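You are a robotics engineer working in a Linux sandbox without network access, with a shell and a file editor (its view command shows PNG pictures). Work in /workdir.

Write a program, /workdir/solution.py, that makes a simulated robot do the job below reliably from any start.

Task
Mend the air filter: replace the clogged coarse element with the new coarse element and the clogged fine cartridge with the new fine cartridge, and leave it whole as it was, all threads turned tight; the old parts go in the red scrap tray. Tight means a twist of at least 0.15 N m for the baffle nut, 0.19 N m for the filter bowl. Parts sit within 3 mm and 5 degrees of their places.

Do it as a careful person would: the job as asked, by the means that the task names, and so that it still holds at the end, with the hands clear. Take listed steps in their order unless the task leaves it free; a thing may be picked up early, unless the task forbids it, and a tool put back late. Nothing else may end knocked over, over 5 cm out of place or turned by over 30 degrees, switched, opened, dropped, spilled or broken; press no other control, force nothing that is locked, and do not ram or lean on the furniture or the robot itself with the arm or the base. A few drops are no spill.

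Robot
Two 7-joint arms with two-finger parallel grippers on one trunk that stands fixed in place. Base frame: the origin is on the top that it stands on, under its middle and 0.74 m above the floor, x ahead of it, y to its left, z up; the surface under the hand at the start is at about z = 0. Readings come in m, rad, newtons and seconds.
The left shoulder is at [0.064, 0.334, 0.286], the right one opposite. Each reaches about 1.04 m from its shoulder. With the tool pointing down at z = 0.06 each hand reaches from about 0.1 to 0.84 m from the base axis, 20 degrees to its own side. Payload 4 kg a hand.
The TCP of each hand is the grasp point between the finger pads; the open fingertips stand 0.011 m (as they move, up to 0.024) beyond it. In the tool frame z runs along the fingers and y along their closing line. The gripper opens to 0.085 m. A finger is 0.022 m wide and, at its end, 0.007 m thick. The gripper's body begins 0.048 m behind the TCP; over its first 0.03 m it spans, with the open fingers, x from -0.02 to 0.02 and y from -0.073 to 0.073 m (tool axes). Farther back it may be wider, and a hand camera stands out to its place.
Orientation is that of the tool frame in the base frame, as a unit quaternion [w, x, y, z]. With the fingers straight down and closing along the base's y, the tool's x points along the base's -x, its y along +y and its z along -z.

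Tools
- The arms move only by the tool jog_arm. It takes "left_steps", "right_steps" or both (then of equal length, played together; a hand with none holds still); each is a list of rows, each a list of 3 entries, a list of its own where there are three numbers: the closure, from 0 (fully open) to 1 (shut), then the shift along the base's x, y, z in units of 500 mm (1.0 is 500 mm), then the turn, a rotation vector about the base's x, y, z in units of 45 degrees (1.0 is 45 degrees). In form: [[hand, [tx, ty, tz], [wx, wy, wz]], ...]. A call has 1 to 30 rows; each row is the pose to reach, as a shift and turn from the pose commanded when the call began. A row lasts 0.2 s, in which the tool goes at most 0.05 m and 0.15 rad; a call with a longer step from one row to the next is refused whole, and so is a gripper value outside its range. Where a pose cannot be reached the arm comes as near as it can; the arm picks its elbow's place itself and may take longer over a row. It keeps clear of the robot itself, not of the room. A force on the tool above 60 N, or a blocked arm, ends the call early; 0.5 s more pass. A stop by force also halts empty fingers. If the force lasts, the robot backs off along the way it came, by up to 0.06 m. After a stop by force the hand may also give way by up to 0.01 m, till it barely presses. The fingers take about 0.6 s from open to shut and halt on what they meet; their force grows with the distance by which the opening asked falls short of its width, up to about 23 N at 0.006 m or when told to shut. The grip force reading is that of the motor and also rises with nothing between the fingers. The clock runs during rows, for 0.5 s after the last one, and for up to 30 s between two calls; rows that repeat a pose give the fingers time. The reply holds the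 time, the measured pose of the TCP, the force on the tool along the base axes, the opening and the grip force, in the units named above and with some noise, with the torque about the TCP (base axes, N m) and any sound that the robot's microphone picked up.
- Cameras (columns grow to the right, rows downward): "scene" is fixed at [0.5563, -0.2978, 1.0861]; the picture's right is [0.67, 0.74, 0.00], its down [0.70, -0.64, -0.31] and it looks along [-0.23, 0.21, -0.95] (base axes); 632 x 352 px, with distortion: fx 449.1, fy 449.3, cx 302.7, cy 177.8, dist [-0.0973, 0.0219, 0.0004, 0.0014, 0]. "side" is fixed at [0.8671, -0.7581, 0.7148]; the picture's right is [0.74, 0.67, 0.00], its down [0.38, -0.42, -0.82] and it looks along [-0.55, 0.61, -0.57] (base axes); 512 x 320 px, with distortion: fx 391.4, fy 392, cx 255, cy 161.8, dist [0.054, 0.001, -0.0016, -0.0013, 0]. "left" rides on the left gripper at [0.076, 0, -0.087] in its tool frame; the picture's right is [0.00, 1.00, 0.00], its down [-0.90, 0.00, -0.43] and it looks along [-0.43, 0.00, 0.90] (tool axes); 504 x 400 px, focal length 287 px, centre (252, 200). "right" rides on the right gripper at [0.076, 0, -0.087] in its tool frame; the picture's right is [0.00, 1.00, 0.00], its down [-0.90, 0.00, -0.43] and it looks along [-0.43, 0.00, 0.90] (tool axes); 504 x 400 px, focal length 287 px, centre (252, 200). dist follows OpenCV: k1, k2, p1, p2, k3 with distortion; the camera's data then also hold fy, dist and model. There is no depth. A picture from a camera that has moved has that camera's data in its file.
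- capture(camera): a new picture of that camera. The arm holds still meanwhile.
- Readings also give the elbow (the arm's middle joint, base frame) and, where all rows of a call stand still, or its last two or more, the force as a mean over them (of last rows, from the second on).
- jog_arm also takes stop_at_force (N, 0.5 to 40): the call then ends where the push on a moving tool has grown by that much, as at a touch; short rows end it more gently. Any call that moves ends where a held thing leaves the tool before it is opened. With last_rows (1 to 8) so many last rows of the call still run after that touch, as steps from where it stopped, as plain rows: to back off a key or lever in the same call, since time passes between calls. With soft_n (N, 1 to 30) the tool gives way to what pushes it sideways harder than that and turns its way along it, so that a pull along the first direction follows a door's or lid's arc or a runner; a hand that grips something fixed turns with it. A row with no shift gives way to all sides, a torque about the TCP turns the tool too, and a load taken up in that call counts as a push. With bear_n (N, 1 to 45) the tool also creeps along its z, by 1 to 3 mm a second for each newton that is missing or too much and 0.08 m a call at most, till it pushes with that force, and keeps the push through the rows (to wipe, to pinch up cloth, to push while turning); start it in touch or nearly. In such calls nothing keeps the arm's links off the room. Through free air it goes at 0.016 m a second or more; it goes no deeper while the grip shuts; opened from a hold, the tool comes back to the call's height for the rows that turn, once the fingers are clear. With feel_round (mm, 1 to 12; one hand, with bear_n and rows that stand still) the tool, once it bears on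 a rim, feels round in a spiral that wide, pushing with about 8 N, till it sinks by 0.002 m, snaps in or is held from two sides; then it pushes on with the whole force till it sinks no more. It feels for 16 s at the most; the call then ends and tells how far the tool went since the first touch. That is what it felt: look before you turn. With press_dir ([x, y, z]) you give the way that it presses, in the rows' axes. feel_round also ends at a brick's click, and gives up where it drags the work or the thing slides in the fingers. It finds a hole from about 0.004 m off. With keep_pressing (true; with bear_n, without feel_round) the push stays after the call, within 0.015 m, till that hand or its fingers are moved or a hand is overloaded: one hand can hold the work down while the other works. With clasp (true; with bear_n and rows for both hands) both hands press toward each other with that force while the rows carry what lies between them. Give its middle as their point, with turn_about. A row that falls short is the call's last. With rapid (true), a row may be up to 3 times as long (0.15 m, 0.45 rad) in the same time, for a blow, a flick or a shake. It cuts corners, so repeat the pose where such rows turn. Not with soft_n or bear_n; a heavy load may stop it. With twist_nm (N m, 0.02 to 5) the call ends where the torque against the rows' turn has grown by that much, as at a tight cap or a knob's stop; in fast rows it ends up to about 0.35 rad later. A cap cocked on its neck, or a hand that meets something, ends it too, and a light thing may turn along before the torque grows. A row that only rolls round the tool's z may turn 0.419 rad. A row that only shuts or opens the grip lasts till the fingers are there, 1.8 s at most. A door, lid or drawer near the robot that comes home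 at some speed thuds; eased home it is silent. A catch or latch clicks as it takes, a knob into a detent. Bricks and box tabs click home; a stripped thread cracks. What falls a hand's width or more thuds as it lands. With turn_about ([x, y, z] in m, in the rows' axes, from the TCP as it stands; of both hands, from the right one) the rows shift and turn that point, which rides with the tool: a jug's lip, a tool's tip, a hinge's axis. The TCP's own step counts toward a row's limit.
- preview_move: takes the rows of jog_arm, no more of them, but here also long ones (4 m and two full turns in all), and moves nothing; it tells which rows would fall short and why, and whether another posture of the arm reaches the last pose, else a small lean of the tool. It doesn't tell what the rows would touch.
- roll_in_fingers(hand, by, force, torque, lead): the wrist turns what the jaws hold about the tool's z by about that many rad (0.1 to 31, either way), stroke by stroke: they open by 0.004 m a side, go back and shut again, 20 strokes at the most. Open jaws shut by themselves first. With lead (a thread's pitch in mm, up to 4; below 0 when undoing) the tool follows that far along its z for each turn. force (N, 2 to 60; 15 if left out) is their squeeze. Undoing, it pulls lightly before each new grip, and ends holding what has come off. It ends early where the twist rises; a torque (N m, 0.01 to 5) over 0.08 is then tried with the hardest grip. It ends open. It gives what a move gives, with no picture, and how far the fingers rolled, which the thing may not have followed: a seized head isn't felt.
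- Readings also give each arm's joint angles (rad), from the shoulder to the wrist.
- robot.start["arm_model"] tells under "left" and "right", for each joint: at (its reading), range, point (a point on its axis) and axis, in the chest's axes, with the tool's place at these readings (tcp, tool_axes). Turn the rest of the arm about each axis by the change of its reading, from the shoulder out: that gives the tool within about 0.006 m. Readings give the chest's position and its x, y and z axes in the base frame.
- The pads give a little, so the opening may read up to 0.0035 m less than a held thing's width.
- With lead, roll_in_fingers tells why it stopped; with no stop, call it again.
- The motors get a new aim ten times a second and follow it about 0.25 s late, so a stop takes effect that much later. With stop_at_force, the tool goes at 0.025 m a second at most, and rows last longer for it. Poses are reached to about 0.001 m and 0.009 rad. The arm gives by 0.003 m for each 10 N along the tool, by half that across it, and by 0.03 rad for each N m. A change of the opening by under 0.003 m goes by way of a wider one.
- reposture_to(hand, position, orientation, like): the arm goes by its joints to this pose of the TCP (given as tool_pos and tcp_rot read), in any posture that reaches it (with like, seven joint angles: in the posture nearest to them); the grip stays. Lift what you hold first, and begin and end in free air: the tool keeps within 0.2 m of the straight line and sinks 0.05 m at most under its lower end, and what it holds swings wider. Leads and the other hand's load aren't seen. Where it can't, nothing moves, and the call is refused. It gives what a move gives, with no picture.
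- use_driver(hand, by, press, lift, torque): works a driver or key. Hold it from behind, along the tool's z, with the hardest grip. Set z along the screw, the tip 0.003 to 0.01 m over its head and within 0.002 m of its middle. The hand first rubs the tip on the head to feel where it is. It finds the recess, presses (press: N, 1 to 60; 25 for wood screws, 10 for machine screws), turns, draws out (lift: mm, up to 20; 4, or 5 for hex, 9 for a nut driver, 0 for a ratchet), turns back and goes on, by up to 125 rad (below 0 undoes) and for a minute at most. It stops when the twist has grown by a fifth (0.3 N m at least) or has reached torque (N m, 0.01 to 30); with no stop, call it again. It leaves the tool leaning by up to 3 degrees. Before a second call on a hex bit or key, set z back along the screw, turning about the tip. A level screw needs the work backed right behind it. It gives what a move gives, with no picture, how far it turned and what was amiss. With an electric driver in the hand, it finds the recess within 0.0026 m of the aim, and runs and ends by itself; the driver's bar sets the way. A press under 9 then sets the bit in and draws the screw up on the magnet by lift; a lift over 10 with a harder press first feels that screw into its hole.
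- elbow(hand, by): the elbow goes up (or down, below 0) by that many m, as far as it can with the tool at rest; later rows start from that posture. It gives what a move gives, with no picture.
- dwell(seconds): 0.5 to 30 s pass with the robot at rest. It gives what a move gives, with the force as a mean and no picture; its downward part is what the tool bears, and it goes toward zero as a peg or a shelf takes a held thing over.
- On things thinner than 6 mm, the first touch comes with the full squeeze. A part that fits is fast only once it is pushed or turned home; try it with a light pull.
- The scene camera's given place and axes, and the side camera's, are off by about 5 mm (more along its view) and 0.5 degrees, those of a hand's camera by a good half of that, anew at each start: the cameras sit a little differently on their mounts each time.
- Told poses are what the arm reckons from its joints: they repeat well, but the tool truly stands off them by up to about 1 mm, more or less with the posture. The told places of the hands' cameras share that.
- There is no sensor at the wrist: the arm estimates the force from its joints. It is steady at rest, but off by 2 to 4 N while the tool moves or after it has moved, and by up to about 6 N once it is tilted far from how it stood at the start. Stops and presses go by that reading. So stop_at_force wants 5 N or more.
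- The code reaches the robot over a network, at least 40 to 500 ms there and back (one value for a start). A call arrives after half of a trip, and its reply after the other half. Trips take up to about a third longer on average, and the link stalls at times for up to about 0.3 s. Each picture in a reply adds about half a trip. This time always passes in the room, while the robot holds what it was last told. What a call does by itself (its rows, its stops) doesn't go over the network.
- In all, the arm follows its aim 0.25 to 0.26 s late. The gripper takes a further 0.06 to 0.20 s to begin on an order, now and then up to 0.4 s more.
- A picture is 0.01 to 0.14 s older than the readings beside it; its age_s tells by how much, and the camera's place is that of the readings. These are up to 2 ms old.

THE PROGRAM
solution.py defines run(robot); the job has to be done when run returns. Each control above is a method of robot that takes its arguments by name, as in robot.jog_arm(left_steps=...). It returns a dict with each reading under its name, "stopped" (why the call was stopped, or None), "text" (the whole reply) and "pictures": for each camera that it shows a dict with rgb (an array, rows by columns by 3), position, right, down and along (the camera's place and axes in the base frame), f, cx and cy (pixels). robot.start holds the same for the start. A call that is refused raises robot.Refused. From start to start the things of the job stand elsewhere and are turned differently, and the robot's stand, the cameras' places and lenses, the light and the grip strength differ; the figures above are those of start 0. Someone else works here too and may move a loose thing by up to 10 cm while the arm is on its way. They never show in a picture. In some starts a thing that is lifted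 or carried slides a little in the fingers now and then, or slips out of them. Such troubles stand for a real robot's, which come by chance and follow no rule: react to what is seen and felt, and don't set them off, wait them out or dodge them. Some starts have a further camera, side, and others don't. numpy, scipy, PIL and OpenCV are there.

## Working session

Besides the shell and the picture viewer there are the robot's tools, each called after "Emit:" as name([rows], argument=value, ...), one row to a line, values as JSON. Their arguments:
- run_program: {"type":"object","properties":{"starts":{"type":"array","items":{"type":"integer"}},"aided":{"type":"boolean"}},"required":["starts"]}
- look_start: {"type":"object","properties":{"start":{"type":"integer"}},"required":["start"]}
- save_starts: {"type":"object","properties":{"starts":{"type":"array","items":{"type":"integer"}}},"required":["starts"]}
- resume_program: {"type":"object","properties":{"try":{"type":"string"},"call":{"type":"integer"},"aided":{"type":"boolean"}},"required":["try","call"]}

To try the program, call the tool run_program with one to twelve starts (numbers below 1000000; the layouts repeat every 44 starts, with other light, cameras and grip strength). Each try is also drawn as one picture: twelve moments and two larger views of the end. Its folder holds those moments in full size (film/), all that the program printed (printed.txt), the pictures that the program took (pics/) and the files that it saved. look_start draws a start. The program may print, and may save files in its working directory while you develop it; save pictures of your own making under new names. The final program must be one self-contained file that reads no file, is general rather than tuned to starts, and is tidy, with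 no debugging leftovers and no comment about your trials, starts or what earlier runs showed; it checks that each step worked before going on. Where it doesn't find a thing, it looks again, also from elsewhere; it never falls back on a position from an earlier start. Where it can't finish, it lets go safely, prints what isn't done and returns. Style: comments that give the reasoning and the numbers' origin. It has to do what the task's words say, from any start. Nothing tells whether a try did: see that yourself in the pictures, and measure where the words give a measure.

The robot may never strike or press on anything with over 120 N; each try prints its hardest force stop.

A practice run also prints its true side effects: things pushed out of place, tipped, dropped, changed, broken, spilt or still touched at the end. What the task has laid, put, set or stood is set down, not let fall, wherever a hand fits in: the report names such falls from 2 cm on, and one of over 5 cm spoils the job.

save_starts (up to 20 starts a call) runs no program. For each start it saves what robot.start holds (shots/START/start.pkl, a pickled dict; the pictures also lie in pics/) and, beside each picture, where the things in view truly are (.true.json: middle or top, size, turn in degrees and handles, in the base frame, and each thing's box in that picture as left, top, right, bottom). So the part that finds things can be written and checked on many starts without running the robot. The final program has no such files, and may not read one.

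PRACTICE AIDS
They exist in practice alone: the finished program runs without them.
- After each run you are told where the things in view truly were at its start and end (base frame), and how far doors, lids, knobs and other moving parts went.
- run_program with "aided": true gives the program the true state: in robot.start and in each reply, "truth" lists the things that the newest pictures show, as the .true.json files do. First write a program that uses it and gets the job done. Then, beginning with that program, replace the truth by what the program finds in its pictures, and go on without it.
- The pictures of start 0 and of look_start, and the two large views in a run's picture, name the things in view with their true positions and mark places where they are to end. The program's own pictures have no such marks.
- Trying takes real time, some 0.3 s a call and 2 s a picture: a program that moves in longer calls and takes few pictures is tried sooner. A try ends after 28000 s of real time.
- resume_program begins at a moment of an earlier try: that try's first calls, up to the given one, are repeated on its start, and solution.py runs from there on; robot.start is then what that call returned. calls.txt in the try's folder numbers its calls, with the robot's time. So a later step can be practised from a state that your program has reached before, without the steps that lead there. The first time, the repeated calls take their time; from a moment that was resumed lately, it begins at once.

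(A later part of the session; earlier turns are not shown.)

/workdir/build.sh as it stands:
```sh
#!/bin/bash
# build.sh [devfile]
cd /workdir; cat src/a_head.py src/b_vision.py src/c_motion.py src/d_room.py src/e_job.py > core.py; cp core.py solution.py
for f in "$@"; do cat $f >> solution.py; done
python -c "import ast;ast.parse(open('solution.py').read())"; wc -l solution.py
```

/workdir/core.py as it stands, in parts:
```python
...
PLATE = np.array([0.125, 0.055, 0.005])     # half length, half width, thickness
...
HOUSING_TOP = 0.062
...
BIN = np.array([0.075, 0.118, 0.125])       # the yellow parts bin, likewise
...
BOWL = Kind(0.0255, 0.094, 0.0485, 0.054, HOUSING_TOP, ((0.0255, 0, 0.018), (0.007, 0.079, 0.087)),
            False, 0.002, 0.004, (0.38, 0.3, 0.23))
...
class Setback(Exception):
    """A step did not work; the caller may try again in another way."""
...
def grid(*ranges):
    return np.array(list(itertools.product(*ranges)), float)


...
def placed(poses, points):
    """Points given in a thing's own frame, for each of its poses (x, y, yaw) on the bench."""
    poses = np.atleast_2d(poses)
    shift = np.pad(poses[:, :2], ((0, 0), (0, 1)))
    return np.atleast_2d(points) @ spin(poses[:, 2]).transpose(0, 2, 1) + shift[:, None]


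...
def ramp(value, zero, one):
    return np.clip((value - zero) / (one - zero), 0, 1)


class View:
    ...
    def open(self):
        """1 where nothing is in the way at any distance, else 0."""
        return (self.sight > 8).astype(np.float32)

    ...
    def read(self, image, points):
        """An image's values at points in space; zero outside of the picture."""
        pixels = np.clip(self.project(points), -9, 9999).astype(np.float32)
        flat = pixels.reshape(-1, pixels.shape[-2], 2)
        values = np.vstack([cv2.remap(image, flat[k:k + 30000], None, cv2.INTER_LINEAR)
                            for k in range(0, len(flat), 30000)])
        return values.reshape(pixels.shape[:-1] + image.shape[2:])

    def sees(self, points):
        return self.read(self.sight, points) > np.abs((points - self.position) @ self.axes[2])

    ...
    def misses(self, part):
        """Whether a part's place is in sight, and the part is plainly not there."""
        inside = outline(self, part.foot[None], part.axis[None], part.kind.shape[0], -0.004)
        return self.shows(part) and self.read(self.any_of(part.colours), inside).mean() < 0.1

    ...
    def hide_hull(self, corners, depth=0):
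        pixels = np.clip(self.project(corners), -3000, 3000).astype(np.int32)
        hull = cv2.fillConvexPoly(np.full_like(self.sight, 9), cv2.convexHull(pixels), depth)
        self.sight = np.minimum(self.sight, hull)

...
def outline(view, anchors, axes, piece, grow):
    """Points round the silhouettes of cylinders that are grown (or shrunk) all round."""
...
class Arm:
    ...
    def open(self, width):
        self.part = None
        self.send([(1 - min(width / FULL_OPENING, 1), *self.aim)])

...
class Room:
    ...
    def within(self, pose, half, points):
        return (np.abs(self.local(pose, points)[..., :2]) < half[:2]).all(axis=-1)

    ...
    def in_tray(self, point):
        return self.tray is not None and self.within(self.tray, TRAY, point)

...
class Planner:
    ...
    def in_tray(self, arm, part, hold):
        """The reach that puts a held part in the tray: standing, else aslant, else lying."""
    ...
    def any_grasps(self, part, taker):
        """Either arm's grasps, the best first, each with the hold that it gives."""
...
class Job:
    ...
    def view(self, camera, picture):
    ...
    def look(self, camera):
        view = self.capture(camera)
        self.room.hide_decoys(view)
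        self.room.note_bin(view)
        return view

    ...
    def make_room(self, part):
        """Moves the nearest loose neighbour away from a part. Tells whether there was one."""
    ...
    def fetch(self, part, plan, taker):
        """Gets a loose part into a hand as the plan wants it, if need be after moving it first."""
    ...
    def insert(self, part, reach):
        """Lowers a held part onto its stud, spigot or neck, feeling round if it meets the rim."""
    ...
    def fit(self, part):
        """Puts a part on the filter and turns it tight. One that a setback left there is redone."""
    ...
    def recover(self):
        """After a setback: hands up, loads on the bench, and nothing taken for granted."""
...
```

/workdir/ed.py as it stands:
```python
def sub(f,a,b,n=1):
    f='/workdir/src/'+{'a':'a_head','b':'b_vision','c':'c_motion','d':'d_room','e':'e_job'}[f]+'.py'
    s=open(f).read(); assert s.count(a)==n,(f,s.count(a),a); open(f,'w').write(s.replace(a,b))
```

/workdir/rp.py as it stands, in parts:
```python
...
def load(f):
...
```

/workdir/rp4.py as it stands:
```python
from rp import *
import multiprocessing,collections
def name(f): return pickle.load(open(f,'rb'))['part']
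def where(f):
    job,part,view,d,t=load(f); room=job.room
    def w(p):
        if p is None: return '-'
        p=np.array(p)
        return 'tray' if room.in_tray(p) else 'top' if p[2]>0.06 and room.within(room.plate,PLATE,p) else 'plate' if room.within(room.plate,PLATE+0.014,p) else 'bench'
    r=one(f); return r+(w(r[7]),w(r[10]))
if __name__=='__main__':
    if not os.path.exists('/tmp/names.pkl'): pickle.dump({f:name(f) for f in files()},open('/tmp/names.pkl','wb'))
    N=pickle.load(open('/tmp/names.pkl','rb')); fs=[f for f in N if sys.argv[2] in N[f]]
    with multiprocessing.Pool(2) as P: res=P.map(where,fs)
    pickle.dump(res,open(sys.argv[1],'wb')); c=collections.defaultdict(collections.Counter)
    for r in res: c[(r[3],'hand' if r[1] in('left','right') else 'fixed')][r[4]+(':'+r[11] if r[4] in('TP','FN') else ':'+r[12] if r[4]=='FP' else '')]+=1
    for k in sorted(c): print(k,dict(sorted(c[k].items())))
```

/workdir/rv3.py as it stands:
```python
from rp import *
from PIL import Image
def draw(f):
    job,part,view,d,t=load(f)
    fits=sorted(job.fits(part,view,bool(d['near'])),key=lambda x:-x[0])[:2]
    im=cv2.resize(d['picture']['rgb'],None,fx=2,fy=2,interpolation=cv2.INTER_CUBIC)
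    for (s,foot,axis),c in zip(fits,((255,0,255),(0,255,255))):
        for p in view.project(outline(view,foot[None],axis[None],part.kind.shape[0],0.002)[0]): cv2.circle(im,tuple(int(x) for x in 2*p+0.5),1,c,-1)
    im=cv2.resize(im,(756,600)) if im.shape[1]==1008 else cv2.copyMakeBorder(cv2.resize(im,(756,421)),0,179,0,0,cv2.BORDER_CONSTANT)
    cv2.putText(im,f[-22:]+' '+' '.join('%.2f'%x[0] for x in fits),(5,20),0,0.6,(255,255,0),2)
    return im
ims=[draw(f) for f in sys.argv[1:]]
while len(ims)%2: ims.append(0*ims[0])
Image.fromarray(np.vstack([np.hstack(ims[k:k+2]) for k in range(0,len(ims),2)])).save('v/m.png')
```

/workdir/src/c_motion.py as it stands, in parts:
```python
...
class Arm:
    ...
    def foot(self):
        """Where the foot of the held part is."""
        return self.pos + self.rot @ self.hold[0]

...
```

```bash
cd /workdir && grep -n "def carry" -A12 src/c_motion.py; cp -r src src_v7; python - <<'EOF'
import sys; sys.path.insert(0,'/workdir')
from ed import sub
sub('e','''        if part.place == "tray" and not planner.any_grasps(part, taker):
            return      # it has fallen in, and the fingers do not fit in beside it
        if part.place != "hand":
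            arm = self.fetch(part, planner.for_scrapping, taker)
''','''        fallen_in = part.place == "tray"
        try:
            if part.place != "hand":
                arm = self.fetch(part, planner.for_scrapping, taker)
        except Setback:
            if not (fallen_in and part.fallen and self.room.in_tray(part.middle)):
                raise
            part.place = "tray"     # it stays as it fell, since the fingers do not fit in beside it
            return self.recover()
''')
sub('e','''            if not reach and self.make_room(part):''','''            if not reach and part.place == "bench" and self.make_room(part):''')
sub('a','''    crowded: bool = False ''','''    elusive: bool = False       # whether a search of the whole bench has failed to find it
    crowded: bool = False ''')
sub('e','''                continue
            # From some sides''','''                continue
            # The plate's rim looks much like a clogged part, so it is the last place to look.
            if ("brown" in part.colours and not part.elusive and foot[2] < HOUSING_TOP
                    and room.within(room.plate, PLATE + 0.012, fit.middle)):
                continue
            # From some sides''')
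sub('e','''        part.misses.clear()
        raise Setback(f"the {part.name} is nowhere''','''        part.misses.clear()
        part.elusive = True
        raise Setback(f"the {part.name} is nowhere''')
EOF
./build.sh; python rp4.py /tmp/c1.pkl clogged
```

```text
345:    def carry(self, part):
346-        """Notes that the fingers hold a part, and how."""
347-        self.part, part.place, part.fallen, part.crowded = part, "hand", False, False
348-        self.hold, self.span = part.hold(self.pos, self.rot), self.opening
349-        part.misses.clear()
350-
2316 solution.py
('clogged cartridge', 'fixed') {'FP:bench': 1, 'TN': 2, 'TP:tray': 6}
('clogged cartridge', 'hand') {'FN:tray': 7, 'FP:bench': 3, 'FP:top': 1, 'TN': 22, 'TP:bench': 12, 'TP:tray': 19}
('clogged element', 'fixed') {'TP:bench': 1}
('clogged element', 'hand') {'TP:bench': 4, 'TP:tray': 26}
```

```bash
cd /workdir && python - <<'EOF'
import sys; sys.path.insert(0,'/workdir')
from ed import sub
sub('c','''        self.part, part.place, part.fallen, part.crowded = part, "hand", False, False
''','''        self.part, part.place = part, "hand"
        part.fallen = part.elusive = part.crowded = False
''')
sub('b','''    # In the tray a part takes on some of its red. A bowl is too faint to be allowed that doubt.
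    red = view.colours["red"] * (1 if kind is BOWL else 0.5)
''','''    # In the tray a part takes on some of its red. A bowl is too faint to be allowed that doubt.
    red = view.colours["red"] * (1 if kind is BOWL else RW)
''')
sub('b','''        value = (ramp(view.sees(inner).mean(), 0.2, 0.5)
                 * ramp(view.read(foreign, inner).mean(), 0.5, 0.1)''','''        core = inner if kind is BOWL else outline(view, feet, axes, piece, -max(band, CW))
        value = (ramp(view.sees(inner).mean(), 0.2, 0.5)
                 * ramp(view.read(foreign, core).mean(), 0.5, 0.1)''')
sub('b','''GROUND = (''','''import os; RW=float(os.environ.get('RW',0.5)); CW=float(os.environ.get('CW',0))
GROUND = (''')
EOF
./build.sh; for v in "0.5 0.003" "1 0.004" "0.25 0" "0.5 0.004"; do set -- $v; echo == $v; RW=$1 CW=$2 python rp4.py /tmp/c2.pkl clogged; RW=$1 CW=$2 python t_scr2.py | grep found;  done
```

```text
2319 solution.py
== 0.5 0.003
('clogged cartridge', 'fixed') {'FP:bench': 1, 'TN': 2, 'TP:tray': 6}
('clogged cartridge', 'hand') {'FN:tray': 6, 'FP:bench': 3, 'FP:top': 1, 'TN': 22, 'TP:bench': 12, 'TP:tray': 20}
('clogged element', 'fixed') {'TP:bench': 1}
('clogged element', 'hand') {'TP:bench': 4, 'TP:tray': 26}
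61 found 61 wrong 0
61 found 58 wrong 3
== 1 0.004
('clogged cartridge', 'fixed') {'FN:tray': 3, 'FP:bench': 4, 'TN': 2}
('clogged cartridge', 'hand') {'FN:tray': 8, 'FP:bench': 3, 'FP:top': 1, 'TN': 22, 'TP:bench': 12, 'TP:tray': 18}
('clogged element', 'fixed') {'TP:bench': 1}
('clogged element', 'hand') {'TP:bench': 4, 'TP:tray': 26}
61 found 61 wrong 0
61 found 54 wrong 3
== 0.25 0
('clogged cartridge', 'fixed') {'FP:bench': 1, 'TN': 2, 'TP:tray': 6}
('clogged cartridge', 'hand') {'FN:tray': 4, 'FP:bench': 3, 'FP:top': 1, 'TN': 22, 'TP:bench': 12, 'TP:tray': 22}
('clogged element', 'fixed') {'TP:bench': 1}
('clogged element', 'hand') {'TP:bench': 4, 'TP:tray': 26}
61 found 61 wrong 0
61 found 58 wrong 3
== 0.5 0.004
('clogged cartridge', 'fixed') {'FP:bench': 1, 'TN': 2, 'TP:tray': 6}
('clogged cartridge', 'hand') {'FN:tray': 5, 'FP:bench': 3, 'FP:top': 1, 'TN': 22, 'TP:bench': 12, 'TP:tray': 21}
('clogged element', 'fixed') {'TP:bench': 1}
('clogged element', 'hand') {'TP:bench': 4, 'TP:tray': 26}
61 found 61 wrong 0
61 found 58 wrong 3
```

```bash
cd /workdir && for v in "0.25 0" "0.0 0" "0.3 0.004"; do set -- $v; echo == $v; RW=$1 CW=$2 python rp4.py /tmp/c2.pkl clogged; RW=$1 CW=$2 python t_scr3.py; python -c "
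import pickle
for r in pickle.load(open('/tmp/c2.pkl','rb')):
    if r[4] in('FN','FP'): print(r[0][5:],r[1],r[4],r[5],r[6],r[8],r[10])"; done
```

```text
== 0.25 0
('clogged cartridge', 'fixed') {'FP:bench': 1, 'TN': 2, 'TP:tray': 6}
('clogged cartridge', 'hand') {'FN:tray': 4, 'FP:bench': 3, 'FP:top': 1, 'TN': 22, 'TP:bench': 12, 'TP:tray': 22}
('clogged element', 'fixed') {'TP:bench': 1}
('clogged element', 'hand') {'TP:bench': 4, 'TP:tray': 26}
hand [[0.49 0.49 0.49 0.5  0.51]
 [0.18 0.29 0.31 0.31 0.32]] start [[0.   0.   0.   0.   0.31]
 [0.   0.   0.   0.   0.  ]]
[('runs/044_start3038/pics/223_right.png', [0.87, 0.0, 15.46]), ('runs/046_start3049/pics/243_right.png', [0.79, 0.0, 19.44]), ('runs/047_start3064/pics/234_right.png', [0.77, 0.74, 17.41])]
050_start2232/spot_007.pkl left FN 0.57 0.57 90 [0.244, -0.389, 0.018]
050_start2232/spot_008.pkl left FP 0.67 0.04 90 [0.186, -0.264, 0.09]
050_start2232/spot_009.pkl left FN 0.58 0.58 90 [0.245, -0.385, 0.018]
050_start2232/spot_014.pkl right FN -0.01 -1.0 90 [0.206, -0.164, 0.076]
050_start2232/spot_023.pkl right FN 0.53 0.53 90 [0.228, -0.387, 0.018]
050_start2232/spot_024.pkl scene FP 0.61 0.57 90 [0.51, 0.223, 0.014]
050_start2232/spot_025.pkl left FP 0.69 -1.0 90 [0.517, 0.215, 0.014]
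050_start2232/spot_026.pkl left FP 0.62 -1.0 90 [0.452, 0.422, 0.014]
050_start2232/spot_028.pkl left FP 0.62 -1.0 90 [0.452, 0.422, 0.014]
== 0.0 0
('clogged cartridge', 'fixed') {'FP:bench': 1, 'TN': 2, 'TP:tray': 6}
('clogged cartridge', 'hand') {'FN:tray': 1, 'FP:bench': 3, 'FP:top': 1, 'TN': 22, 'TP:bench': 12, 'TP:tray': 25}
('clogged element', 'fixed') {'TP:bench': 1}
('clogged element', 'hand') {'TP:bench': 4, 'TP:tray': 26}
hand [[0.52 0.53 0.53 0.55 0.55]
 [0.18 0.35 0.39 0.39 0.39]] start [[0.   0.   0.   0.   0.31]
 [0.   0.   0.   0.   0.  ]]
[('runs/044_start3038/pics/223_right.png', [0.87, 0.0, 15.46]), ('runs/046_start3049/pics/243_right.png', [0.79, 0.0, 19.44])]
050_start2232/spot_008.pkl left FP 0.67 0.04 90 [0.186, -0.264, 0.09]
050_start2232/spot_014.pkl right FN -0.01 -1.0 90 [0.206, -0.164, 0.076]
050_start2232/spot_024.pkl scene FP 0.61 0.57 90 [0.51, 0.223, 0.014]
050_start2232/spot_025.pkl left FP 0.69 -1.0 90 [0.517, 0.215, 0.014]
050_start2232/spot_026.pkl left FP 0.62 -1.0 90 [0.452, 0.422, 0.014]
050_start2232/spot_028.pkl left FP 0.62 -1.0 90 [0.452, 0.422, 0.014]
== 0.3 0.004
('clogged cartridge', 'fixed') {'FP:bench': 1, 'TN': 2, 'TP:tray': 6}
('clogged cartridge', 'hand') {'FN:tray': 4, 'FP:bench': 3, 'FP:top': 1, 'TN': 22, 'TP:bench': 12, 'TP:tray': 22}
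('clogged element', 'fixed') {'TP:bench': 1}
('clogged element', 'hand') {'TP:bench': 4, 'TP:tray': 26}
hand [[0.46 0.46 0.47 0.48 0.49]
 [0.18 0.26 0.28 0.29 0.29]] start [[0.   0.   0.   0.   0.14]
 [0.   0.   0.   0.   0.  ]]
[('runs/044_start3038/pics/223_right.png', [0.87, 0.0, 15.46]), ('runs/046_start3049/pics/243_right.png', [0.79, 0.0, 19.44])]
050_start2232/spot_007.pkl left FN 0.51 0.51 90 [0.244, -0.389, 0.018]
050_start2232/spot_008.pkl left FP 0.67 0.04 90 [0.186, -0.264, 0.09]
050_start2232/spot_009.pkl left FN 0.52 0.52 90 [0.245, -0.385, 0.018]
050_start2232/spot_014.pkl right FN -0.01 -1.0 90 [0.206, -0.164, 0.076]
050_start2232/spot_022.pkl right FN 0.6 0.6 90 [0.228, -0.383, 0.018]
050_start2232/spot_024.pkl scene FP 0.61 0.57 90 [0.51, 0.223, 0.014]
050_start2232/spot_025.pkl left FP 0.69 -1.0 90 [0.517, 0.215, 0.014]
050_start2232/spot_026.pkl left FP 0.62 -1.0 90 [0.452, 0.422, 0.014]
050_start2232/spot_028.pkl left FP 0.62 -1.0 90 [0.452, 0.422, 0.014]
```

```bash
cd /workdir && python - <<'EOF'
import sys; sys.path.insert(0,'/workdir')
from ed import sub
sub('b','''(1 if kind is BOWL else RW)''','''(1 if kind is BOWL else 0.15)''')
sub('b','''        core = inner if kind is BOWL else outline(view, feet, axes, piece, -max(band, CW))
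        value = (ramp(view.sees(inner).mean(), 0.2, 0.5)
                 * ramp(view.read(foreign, core).mean(), 0.5, 0.1)''','''        value = (ramp(view.sees(inner).mean(), 0.2, 0.5)
                 * ramp(view.read(foreign, inner).mean(), 0.5, 0.1)''')
sub('b','''import os; RW=float(os.environ.get('RW',0.5)); CW=float(os.environ.get('CW',0))
''','')
sub('b','''    # In the tray a part takes on some of its red. A bowl is too faint to be allowed that doubt.''','''    # In the tray a part takes on much of its red. A bowl is too faint to be allowed that doubt.''')
EOF
./build.sh; python rp4.py /tmp/c2.pkl clogged; python rp4.py /tmp/c3.pkl new;  python rp4.py /tmp/c4.pkl nut; python t_scr3.py; python t_scr2.py | grep found; python rv3.py runs/050_start2232/spot_008.pkl runs/050_start2232/spot_02[456].pkl
```

```text
2317 solution.py
('clogged cartridge', 'fixed') {'FP:bench': 1, 'TN': 2, 'TP:tray': 6}
('clogged cartridge', 'hand') {'FN:tray': 1, 'FP:bench': 3, 'FP:top': 1, 'TN': 22, 'TP:bench': 12, 'TP:tray': 25}
('clogged element', 'fixed') {'TP:bench': 1}
('clogged element', 'hand') {'TP:bench': 4, 'TP:tray': 26}
('new cartridge', 'fixed') {'TN': 24, 'TP:bench': 1}
('new cartridge', 'hand') {'FN:bench': 1, 'TN': 25, 'TP:bench': 8}
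('new element', 'hand') {'TP:bench': 9}
('baffle nut', 'fixed') {'TP:bench': 1}
('baffle nut', 'hand') {'FN:bench': 1, 'TP:bench': 8}
hand [[0.52 0.53 0.53 0.55 0.55]
 [0.18 0.33 0.36 0.37 0.37]] start [[0.   0.   0.   0.   0.31]
 [0.   0.   0.   0.   0.  ]]
[('runs/044_start3038/pics/223_right.png', [0.87, 0.0, 15.46]), ('runs/046_start3049/pics/243_right.png', [0.79, 0.0, 19.44])]
61 found 61 wrong 0
61 found 59 wrong 2
```

View /workdir/v/m.png

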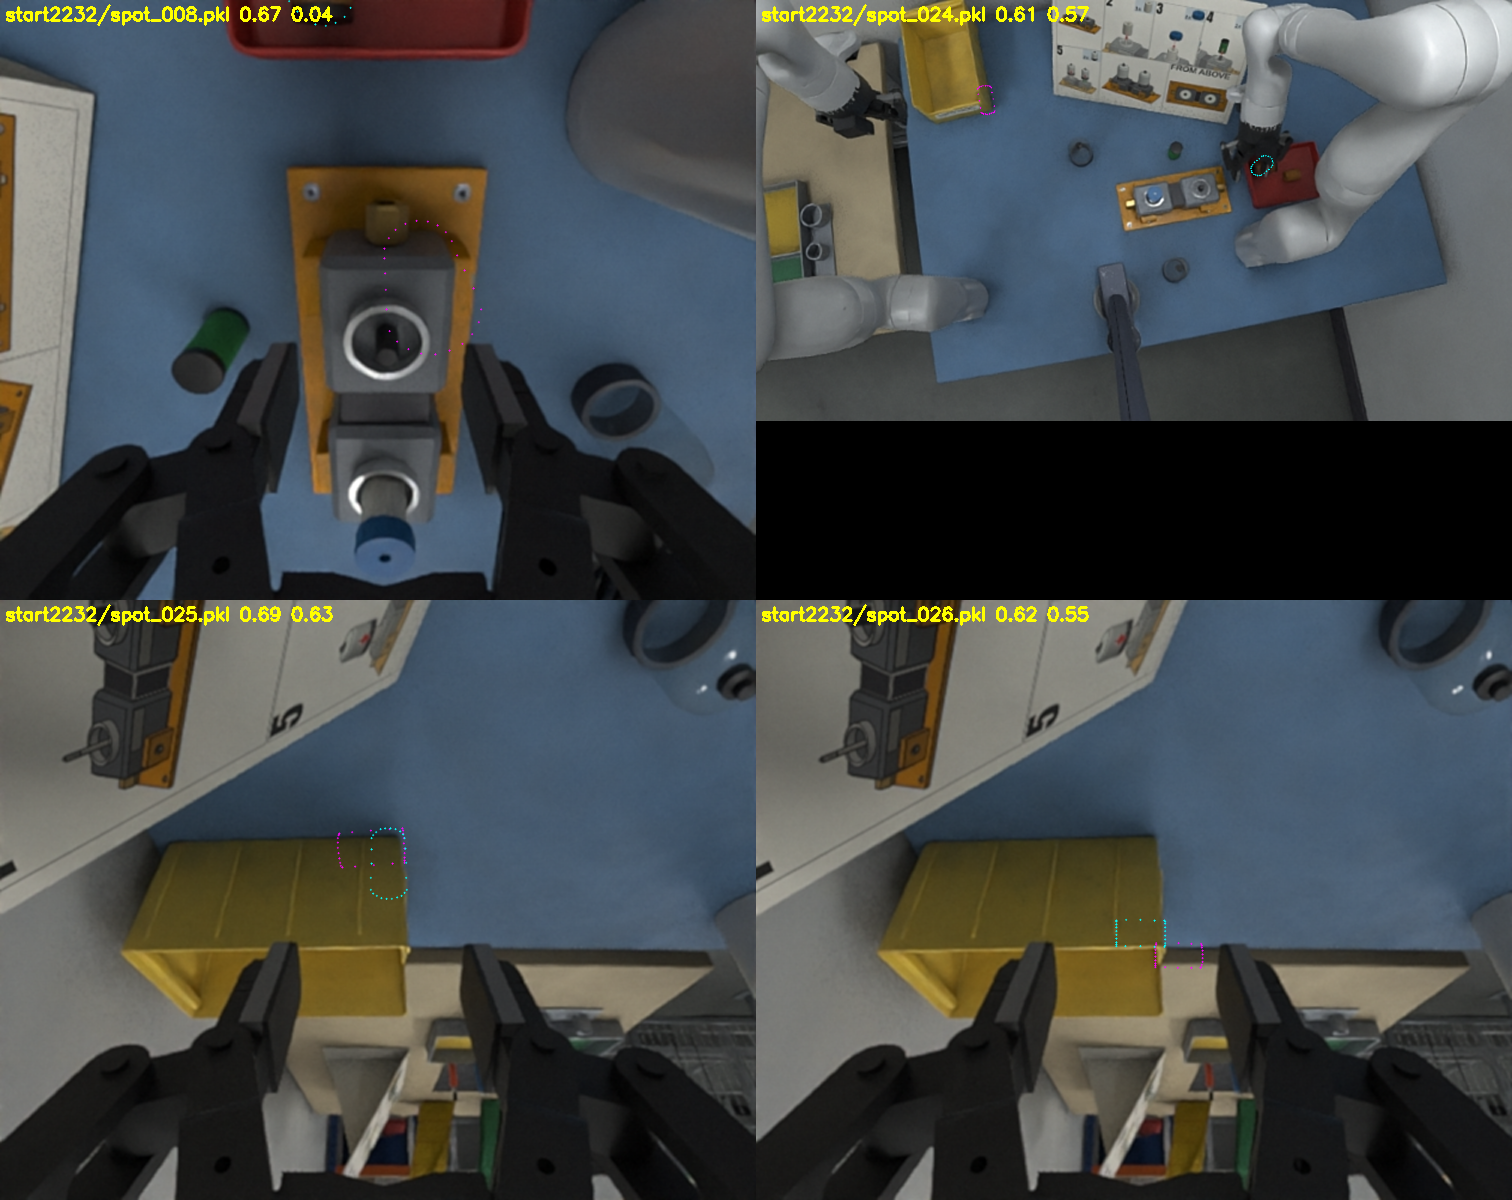

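```bash
cd /workdir && python - <<'EOF'
import sys; sys.path.insert(0,'/workdir')
from ed import sub
sub('e','''            # The plate's rim looks much like a clogged part, so it is the last place to look.
            if ("brown" in part.colours and not part.elusive and foot[2] < HOUSING_TOP
                    and room.within(room.plate, PLATE + 0.012, fit.middle)):
                continue
''','')
sub('e','''        fits = []
        for k, piece''','''        # Corners of the plate and the bin pass for clogged parts, so these are searched last.
        for pose, size in ((room.plate, PLATE), (room.bin, BIN)):
            if pose is not None and "brown" in part.colours and not part.elusive:
                view.hide_hull(placed(pose, grid((-1, 1), (-1, 1), (0, 1)) * (size + 0.006))[0])
        fits = []
        for k, piece''')
EOF
./build.sh; python rp4.py /tmp/c2.pkl clogged;  python -c "
import pickle
for r in pickle.load(open('/tmp/c2.pkl','rb')):
    if r[4] in('FN','FP') or (r[4]=='TN' and r[5]>0.45): print(r[0][5:],r[1],r[4],r[5],r[6],r[8],r[10])"; python t_scr2.py | grep found
```

```text
2317 solution.py
('clogged cartridge', 'fixed') {'TN': 3, 'TP:tray': 6}
('clogged cartridge', 'hand') {'FN:tray': 1, 'TN': 26, 'TP:bench': 12, 'TP:tray': 25}
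('clogged element', 'fixed') {'TP:bench': 1}
('clogged element', 'hand') {'FN:bench': 1, 'TP:bench': 3, 'TP:tray': 26}
031_start2203/spot_003.pkl left FN 0.6 0.6 90 [0.218, -0.227, 0.013]
050_start2232/spot_006.pkl left TN 0.5 0.5 90 [0.228, -0.377, 0.032]
050_start2232/spot_014.pkl right FN 0.0 -1.0 90 None
050_start2232/spot_020.pkl right TN 0.46 0.46 90 [0.228, -0.38, 0.032]
050_start2232/spot_024.pkl scene TN 0.57 0.57 90 [0.234, -0.378, 0.032]
61 found 61 wrong 0
61 found 59 wrong 2
```

```bash
cd /workdir && sed -n 1,32p dev_drop.py; python mock.py '[0,1,16,32]' 2>&1 | tail -6; ./build.sh dev_log.py dev_tray.py
```

```text
# ---- DEV forced drops
import pickle as _pk, copy as _cp
HAZARD = 0.022      # per laden row
class DSpy(Spy):
    job = None; drops = 0; last = []
    def keep(s, r):
        super().keep(r)
        if r.get('pictures'): s.last = r.get('truth') or []
    def jog_arm(s, **k):
        h = 'left' if 'left_steps' in k else 'right'; arm = s.job.arms[h == 'right']; rows = k[h + '_steps']
        fr = _sys._getframe(1); names = []
        while fr: names.append(fr.f_code.co_name); fr = fr.f_back
        free = 'drive' in names or ('probe' in names and 'take_off' in names) or ('glide' in names and 'grasp' in names)
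        if arm.part and free and s.drops < 6 and 'withdraw' not in names:
            near = min(np.linalg.norm((arm.pos - st.centre)[:2]) for st in (s.job.room.coarse, s.job.room.fine)) < 0.03
            for i in range(len(rows)):
                if s.rng.random() < HAZARD * (0.6 if arm.part.name == s.prev else 1):
                    s.drops += 1; s.prev = arm.part.name
                    loose = max(0, 1 - (arm.opening + 0.02) / 0.085)
                    tail = [rows[min(j, len(rows) - 1)] for j in range(i, i + 3)]
                    k[h + '_steps'] = rows[:i] + [[loose, *r[1:]] for r in tail] + [[1.0, *tail[-1][1:]]]
                    k.pop('stop_at_force', None)
                    r = Spy.__getattr__(s, 'jog_arm')(**k)
                    s.log('DROP', arm.part.name, np.round(r[h + '_tool_pos'], 3))
                    r['stopped'] = 'the held thing left the tool'
                    return r
        return Spy.__getattr__(s, 'jog_arm')(**k)
class DJob(LJob):
    saved = 0
    def view(s, camera, picture):
Both inserts are replaced, all threads are tight, the old parts are scrapped.
== 1 t 924 calls 285 cpu 15 q3 0.74 rep 40 ['left', 'left'] [ 2.  9. -0.] (True, 'bench', 'bench', True, 0.62, [[-0.6, -0.32], [0.61, 0.53]]) 
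Both inserts are replaced, all threads are tight, the old parts are scrapped.
== 16 t 921 calls 300 cpu 11 q3 0.88 rep 20 ['left', 'left'] [ 1.  4. -1.] (True, 'bench', 'bench', True, 0.62, [[-0.61, -0.31], [0.6, 0.53]]) 
Both inserts are replaced, all threads are tight, the old parts are scrapped.
== 32 t 762 calls 236 cpu 10 q3 0.82 rep 17 ['left', 'left'] [-0.  6. -0.] (True, 'bench', 'bench', True, 0.71, [[-0.56, -0.32], [0.6, 0.54]]) 
2444 solution.py
```

Emit:
run_program(starts=[2200,2208,2232,2219], aided=true)

```text
start 2200: the program ran to its end; ended at 877 s after 307 calls; force stops 0; side effects: none; picture: runs/051_start2200/film.png
truly, at the start (base frame, m): new coarse element middle [0.127, 0.036, 0.017], turned 44.0 degrees; new fine cartridge middle [0.232, -0.195, 0.028], turned -66.0 degrees; baffle nut middle [0.318, -0.1, 0.102], turned 0.0 degrees; filter bowl middle [0.318, -0.1, 0.109], turned 0.0 degrees; filter bowl middle [0.422, -0.1, 0.109], turned 0.0 degrees; clogged coarse element middle [0.318, -0.1, 0.079], turned 0.0 degrees; clogged fine cartridge middle [0.422, -0.1, 0.09], turned 0.0 degrees; red scrap tray top [0.63, -0.095, 0.004], turned 0.0 degrees; filter leaflet middle [0.404, 0.147, 0.133], turned -6.0 degrees
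truly, at the end (base frame, m): new coarse element middle [0.318, -0.099, 0.079], turned 43.0 degrees; new fine cartridge middle [0.422, -0.1, 0.09], turned -88.0 degrees; baffle nut middle [0.318, -0.1, 0.102], turned 19.0 degrees; filter bowl middle [0.318, -0.1, 0.109], turned 13.0 degrees; filter bowl middle [0.422, -0.1, 0.109], turned 169.0 degrees; clogged coarse element middle [0.61, -0.076, 0.021], turned 9.0 degrees; clogged fine cartridge middle [0.649, -0.118, 0.032], turned 67.0 degrees; red scrap tray top [0.63, -0.095, 0.004], turned 0.0 degrees; filter leaflet middle [0.404, 0.147, 0.133], turned -6.0 degrees; red scrap tray middle [0.63, -0.095, 0.018], turned 0.0 degrees
S S Both inserts are replaced, all threads are tight, the old parts are scrapped.
t 877 calls 307 drops 2

start 2208: the program ran to its end; ended at 925 s after 340 calls; force stops 0; side effects: none; picture: runs/051_start2208/film.png
truly, at the start (base frame, m): new coarse element middle [0.281, 0.034, 0.017], turned 154.0 degrees; new fine cartridge middle [0.198, 0.247, 0.028], turned -96.0 degrees; baffle nut middle [0.15, 0.132, 0.102], turned -90.0 degrees; filter bowl middle [0.15, 0.132, 0.109], turned -90.0 degrees; filter bowl middle [0.15, 0.028, 0.109], turned -90.0 degrees; clogged coarse element middle [0.15, 0.132, 0.079], turned -90.0 degrees; clogged fine cartridge middle [0.15, 0.028, 0.09], turned -90.0 degrees; red scrap tray top [0.155, -0.18, 0.004], turned -90.0 degrees; filter leaflet middle [0.478, 0.042, 0.133], turned -82.0 degrees; parts bin middle [0.55, 0.54, 0.063], turned -87.0 degrees
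truly, at the end (base frame, m): new coarse element middle [0.15, 0.131, 0.079], turned -172.0 degrees; new fine cartridge middle [0.15, 0.028, 0.09], turned -73.0 degrees; baffle nut middle [0.15, 0.132, 0.102], turned -28.0 degrees; filter bowl middle [0.15, 0.132, 0.109], turned -29.0 degrees; filter bowl middle [0.15, 0.028, 0.109], turned 26.0 degrees; clogged coarse element middle [0.159, -0.159, 0.021], turned -99.0 degrees; clogged fine cartridge middle [0.155, -0.217, 0.032], turned 93.0 degrees; red scrap tray top [0.155, -0.18, 0.004], turned -90.0 degrees; filter leaflet middle [0.478, 0.042, 0.133], turned -82.0 degrees; red scrap tray middle [0.155, -0.18, 0.018], turned -90.0 degrees
S S Both inserts are replaced, all threads are tight, the old parts are scrapped.
t 925 calls 340 drops 2

start 2232: the program ran to its end; ended at 848 s after 307 calls; force stops 0; side effects: none; picture: runs/051_start2232/film.png
truly, at the start (base frame, m): new coarse element middle [0.16, 0.034, 0.017], turned 122.0 degrees; new fine cartridge middle [0.304, -0.192, 0.028], turned 167.0 degrees; baffle nut middle [0.2, -0.118, 0.102], turned -90.0 degrees; filter bowl middle [0.2, -0.118, 0.109], turned -90.0 degrees; filter bowl middle [0.2, -0.222, 0.109], turned -90.0 degrees; clogged coarse element middle [0.2, -0.118, 0.079], turned -90.0 degrees; clogged fine cartridge middle [0.2, -0.222, 0.09], turned -90.0 degrees; red scrap tray top [0.205, -0.43, 0.004], turned -90.0 degrees; filter leaflet middle [0.516, -0.168, 0.133], turned -111.0 degrees
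truly, at the end (base frame, m): new coarse element middle [0.199, -0.118, 0.079], turned 53.0 degrees; new fine cartridge middle [0.2, -0.223, 0.09], turned -157.0 degrees; baffle nut middle [0.2, -0.118, 0.102], turned -156.0 degrees; filter bowl middle [0.2, -0.118, 0.109], turned -1.0 degrees; filter bowl middle [0.2, -0.222, 0.109], turned 0.0 degrees; clogged coarse element middle [0.19, -0.427, 0.021], turned -49.0 degrees; clogged fine cartridge middle [0.234, -0.411, 0.032], turned -64.0 degrees; red scrap tray top [0.205, -0.43, 0.004], turned -90.0 degrees; filter leaflet middle [0.516, -0.168, 0.133], turned -111.0 degrees; red scrap tray middle [0.205, -0.43, 0.018], turned -90.0 degrees
S S [221] the fingers shut to 0.000 m, not on the new cartridge; Both inserts are replaced, all threads are tight, the old parts are scrapped.
t 848 calls 307 drops 2

start 2219: the program ran to its end; ended at 796 s after 373 calls; force stops 0; side effects: fl coarse on the floor; picture: runs/051_start2219/film.png
truly, at the start (base frame, m): new coarse element middle [0.102, -0.23, 0.017], turned 138.0 degrees; new fine cartridge middle [0.158, 0.182, 0.028], turned 166.0 degrees; baffle nut middle [0.2, -0.118, 0.102], turned -90.0 degrees; filter bowl middle [0.2, -0.118, 0.109], turned -90.0 degrees; filter bowl middle [0.2, -0.222, 0.109], turned -90.0 degrees; clogged coarse element middle [0.2, -0.118, 0.079], turned -90.0 degrees; clogged fine cartridge middle [0.2, -0.222, 0.09], turned -90.0 degrees; red scrap tray top [0.205, -0.43, 0.004], turned -90.0 degrees; filter leaflet middle [0.476, -0.159, 0.133], turned -103.0 degrees; red scrap tray middle [0.205, -0.43, 0.018], turned -90.0 degrees
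truly, at the end (base frame, m): new fine cartridge middle [0.158, 0.182, 0.028], turned 166.0 degrees; baffle nut middle [0.32, 0.041, 0.007], turned -112.0 degrees; filter bowl middle [0.199, 0.06, 0.047], turned -32.0 degrees; filter bowl middle [0.2, -0.222, 0.109], turned -90.0 degrees; clogged coarse element middle [0.208, -0.411, 0.021], turned 33.0 degrees; clogged fine cartridge middle [0.2, -0.222, 0.09], turned -90.0 degrees; red scrap tray top [0.205, -0.43, 0.004], turned -90.0 degrees; filter leaflet middle [0.482, -0.163, 0.133], turned -105.0 degrees; red scrap tray middle [0.205, -0.43, 0.018], turned -90.0 degrees; alcohol bottle middle [0.205, 0.92, 0.06], turned -90.0 degrees
[70] the left arm has no free way to [ 0.19 -0.37  0.1 ]; S S [232] the fingers shut to 0.000 m, not on the new element; [265] the fingers shut to 0.000 m, not on the new element; [282] the fingers shut to 0.051 m, not on the new element; [373] the new element is nowhere to be seen; Not done: fit the new element; tighten the baffle nut; take off the fine filter's bowl; put the clogged cartridge in the tray; fit the new cartridge; tighten the fine filter's bowl; tighten the coarse filter's bowl.
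t 796 calls 373 drops 1
```

```bash
cd /workdir && grep -n -E "STEP|SETBACK|DROP|SPOT|RECOVER|STOP" runs/051_start2219/log.txt | cut -c1-220 | head -90
```

```text
1:STEP prepare []
6:   SPOT new element scene [ 0.113 -0.219  0.017] [0. 0. 1.] true ([0.102, -0.23, 0.017], 0) err [11. 11.  0.]
7:   SPOT new cartridge scene [0.166 0.195 0.028] [0. 0. 1.] true ([0.158, 0.182, 0.028], 0) err [ 8. 13. -1.]
14:   SPOT new element scene [ 0.106 -0.234  0.017] [0. 0. 1.] true ([0.102, -0.23, 0.017], 0) err [ 4. -4.  0.]
15:   SPOT new cartridge scene [0.157 0.179 0.028] [0. 0. 1.] true ([0.158, 0.182, 0.028], 0) err [-1. -3. -1.]
17:STEP remove ["coarse filter's bowl"]
37: 29   79.8 jog_arm<feel_to<probe<lower l p(0.1999 0.0605 0.0534) y2.36 tl0.002 o0.0488 F(-1 1 1) T-0.06 q3 -0.01 q7 -0.32 n4 STOP stopped in row 4 (left hand): the force on the tool changed by as much
40:STEP remove ['baffle nut']
66: 57  202.2 jog_arm<feel_to<probe<lower l p(0.3203 0.0397 0.0264) y-3.14 tl0.004 o0.0308 F(-2 1 2) T-0.03 q3 0.01 q7 -0.83 n4 STOP stopped in row 4 (left hand): the force on the tool changed by as much
69:STEP scrap ['clogged element']
81:SETBACK the left arm has no free way to [ 0.19 -0.37  0.1 ]
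82:RECOVER
93: 81  249.8 jog_arm<feel_to<probe<lower l p(0.0201 -0.1604 0.0394) y1.18 tl0.008 o0.0260 F(-1 0 2) T-0.04 q3 -0.04 q7 0.29 n4 STOP stopped in row 4 (left hand): the force on the tool changed by as much
111:   SPOT clogged element right [ 0.021 -0.161  0.017] [0. 0. 1.] true ([0.021, -0.159, 0.017], 0) err [ 0. -2.  0.]
124:DROP clogged element [ 0.209 -0.432  0.098]
125:SETBACK the clogged element slipped out of the fingers
126:RECOVER
131:   SPOT clogged element right [ 0.205 -0.429  0.021] [0. 0. 1.] true ([0.207, -0.431, 0.021], 0) err [-2.  2.  0.]
134:   SPOT clogged element right [ 0.206 -0.43   0.021] [0. 0. 1.] true ([0.207, -0.431, 0.021], 0) err [-1.  1.  0.]
137:   SPOT clogged element right [ 0.207 -0.429  0.021] [0. 0. 1.] true ([0.207, -0.431, 0.021], 0) err [-0.  2.  0.]
145:126  346.3 jog_arm<feel_to<probe<lower r p(0.2104 -0.4134 0.0435) y2.35 tl0.299 o0.0252 F(-3 0 -0) T0.18 q3 0.11 q7 0.07 n4 STOP stopped in row 4 (right hand): the force on the tool changed by as muc
149:   SPOT clogged element right [ 0.208 -0.409  0.021] [0. 0. 1.] true ([0.208, -0.411, 0.021], 0) err [0. 2. 0.]
150:STEP fit ['new element']
161:   SPOT new element right [ 0.102 -0.234  0.017] [0. 0. 1.] true ([0.102, -0.23, 0.017], 0) err [ 0. -4.  0.]
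177:   SPOT new element left [ 0.102 -0.23   0.017] [0. 0. 1.] true ([0.102, -0.23, 0.017], 0) err [-0. -0.  0.]
183:160  409.2 jog_arm<drive<go<travel l p(0.0417 -0.1416 0.1101) y2.10 tl0.166 o0.0000 F(-2 -1 0) T0.03 q3 0.53 q7 0.04 n21 STOP stopped in row 15 (left hand): the held thing left the tool; the comma
184:SETBACK the new element slipped out of the fingers
185:RECOVER
190:   SPOT new element left False False true ([-0.374, -0.129, -0.727], 90) err False
192:   SPOT new element scene [0.492 0.326 0.013] [-0.03  1.    0.  ] true ([-0.374, -0.129, -0.727], 90) err [866. 455. 740.]
197:   SPOT new element left False False true ([-0.374, -0.129, -0.727], 90) err False
198:   SPOT new element scene False False true ([-0.374, -0.129, -0.727], 90) err False
200:   SPOT new element side False False true ([-0.374, -0.129, -0.727], 90) err False
203:   SPOT new element left [ 0.206 -0.27   0.018] [-1.    0.03  0.  ] true ([-0.374, -0.129, -0.727], 90) err [ 580. -141.  745.]
204:SETBACK the left arm has no free way to [ 0.18 -0.24  0.25]
209:   SPOT new element left False False true ([-0.374, -0.129, -0.727], 90) err False
210:   SPOT new element left False False true ([-0.374, -0.129, -0.727], 90) err False
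221:   SPOT new element right False False true None err False
223:   SPOT new element scene [ 0.179 -0.24   0.075] [-0.1  1.   0. ] true None err None
226:   SPOT new element right False False true None err False
227:   SPOT new element scene False False true None err False
229:   SPOT new element side False False true None err False
232:   SPOT new element right False False true None err False
236:SETBACK the left arm has no free way to [ 0.06 -0.22  0.3 ]
243:   SPOT new element right False False true None err False
245:   SPOT new element scene [ 0.355 -0.338  0.013] [-0.86  0.51  0.  ] true None err None
251:   SPOT new element right False False true None err False
252:   SPOT new element scene False False true None err False
254:   SPOT new element side False False true None err False
261:   SPOT new element right False False true ([-0.374, -0.129, -0.727], 90) err False
268:   SPOT new element right False False true None err False
270:   SPOT new element scene [ 0.18  -0.094  0.075] [-0.11 -0.99  0.  ] true None err None
273:   SPOT new element right [ 0.184 -0.095  0.075] [0.03 1.   0.  ] true None err None
278:   SPOT new element right False False true None err False
281:   SPOT new element right [ 0.214 -0.095  0.075] [-0.04  1.    0.  ] true None err None
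285:SETBACK the fingers shut to 0.000 m, not on the new element
286:RECOVER
291:   SPOT new element right False False true None err False
294:   SPOT new element right False False true None err False
296:   SPOT new element right False False true None err False
298:   SPOT new element scene False False true None err False
300:   SPOT new element side False False true None err False
303:   SPOT new element right False False true None err False
306:   SPOT new element right False False true None err False
308:   SPOT new element scene [ 0.178 -0.095  0.075] [0.07 1.   0.  ] true None err None
313:   SPOT new element right False False true None err False
314:   SPOT new element scene False False true None err False
316:   SPOT new element side False False true None err False
319:   SPOT new element right [ 0.409 -0.059  0.013] [-0.98  0.22  0.  ] true None err None
322:   SPOT new element right [ 0.415 -0.052  0.013] [ 0.96 -0.26  0.  ] true None err None
326:   SPOT new element right False False true None err False
330:   SPOT new element right [ 0.411 -0.069  0.013] [-0.95  0.31  0.  ] true None err None
335:SETBACK the fingers shut to 0.000 m, not on the new element
336:RECOVER
341:   SPOT new element right False False true None err False
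345:   SPOT new element right False False true None err False
347:   SPOT new element right [0.194 0.057 0.013] [-0.77  0.64  0.  ] true None err None
351:   SPOT new element right [0.213 0.047 0.017] [0. 0. 1.] true None err None
355:   SPOT new element right [0.201 0.061 0.017] [0. 0. 1.] true None err None
359:SETBACK the fingers shut to 0.051 m, not on the new element
360:RECOVER
366:   SPOT new element right False False true None err False
369:   SPOT new element right False False true None err False
371:   SPOT new element right False False true None err False
373:   SPOT new element scene False False true None err False
375:   SPOT new element side False False true None err False
378:   SPOT new element right False False true None err False
381:   SPOT new element right False False true None err False
383:   SPOT new element scene False False true None err False
385:   SPOT new element side False False true None err False
```

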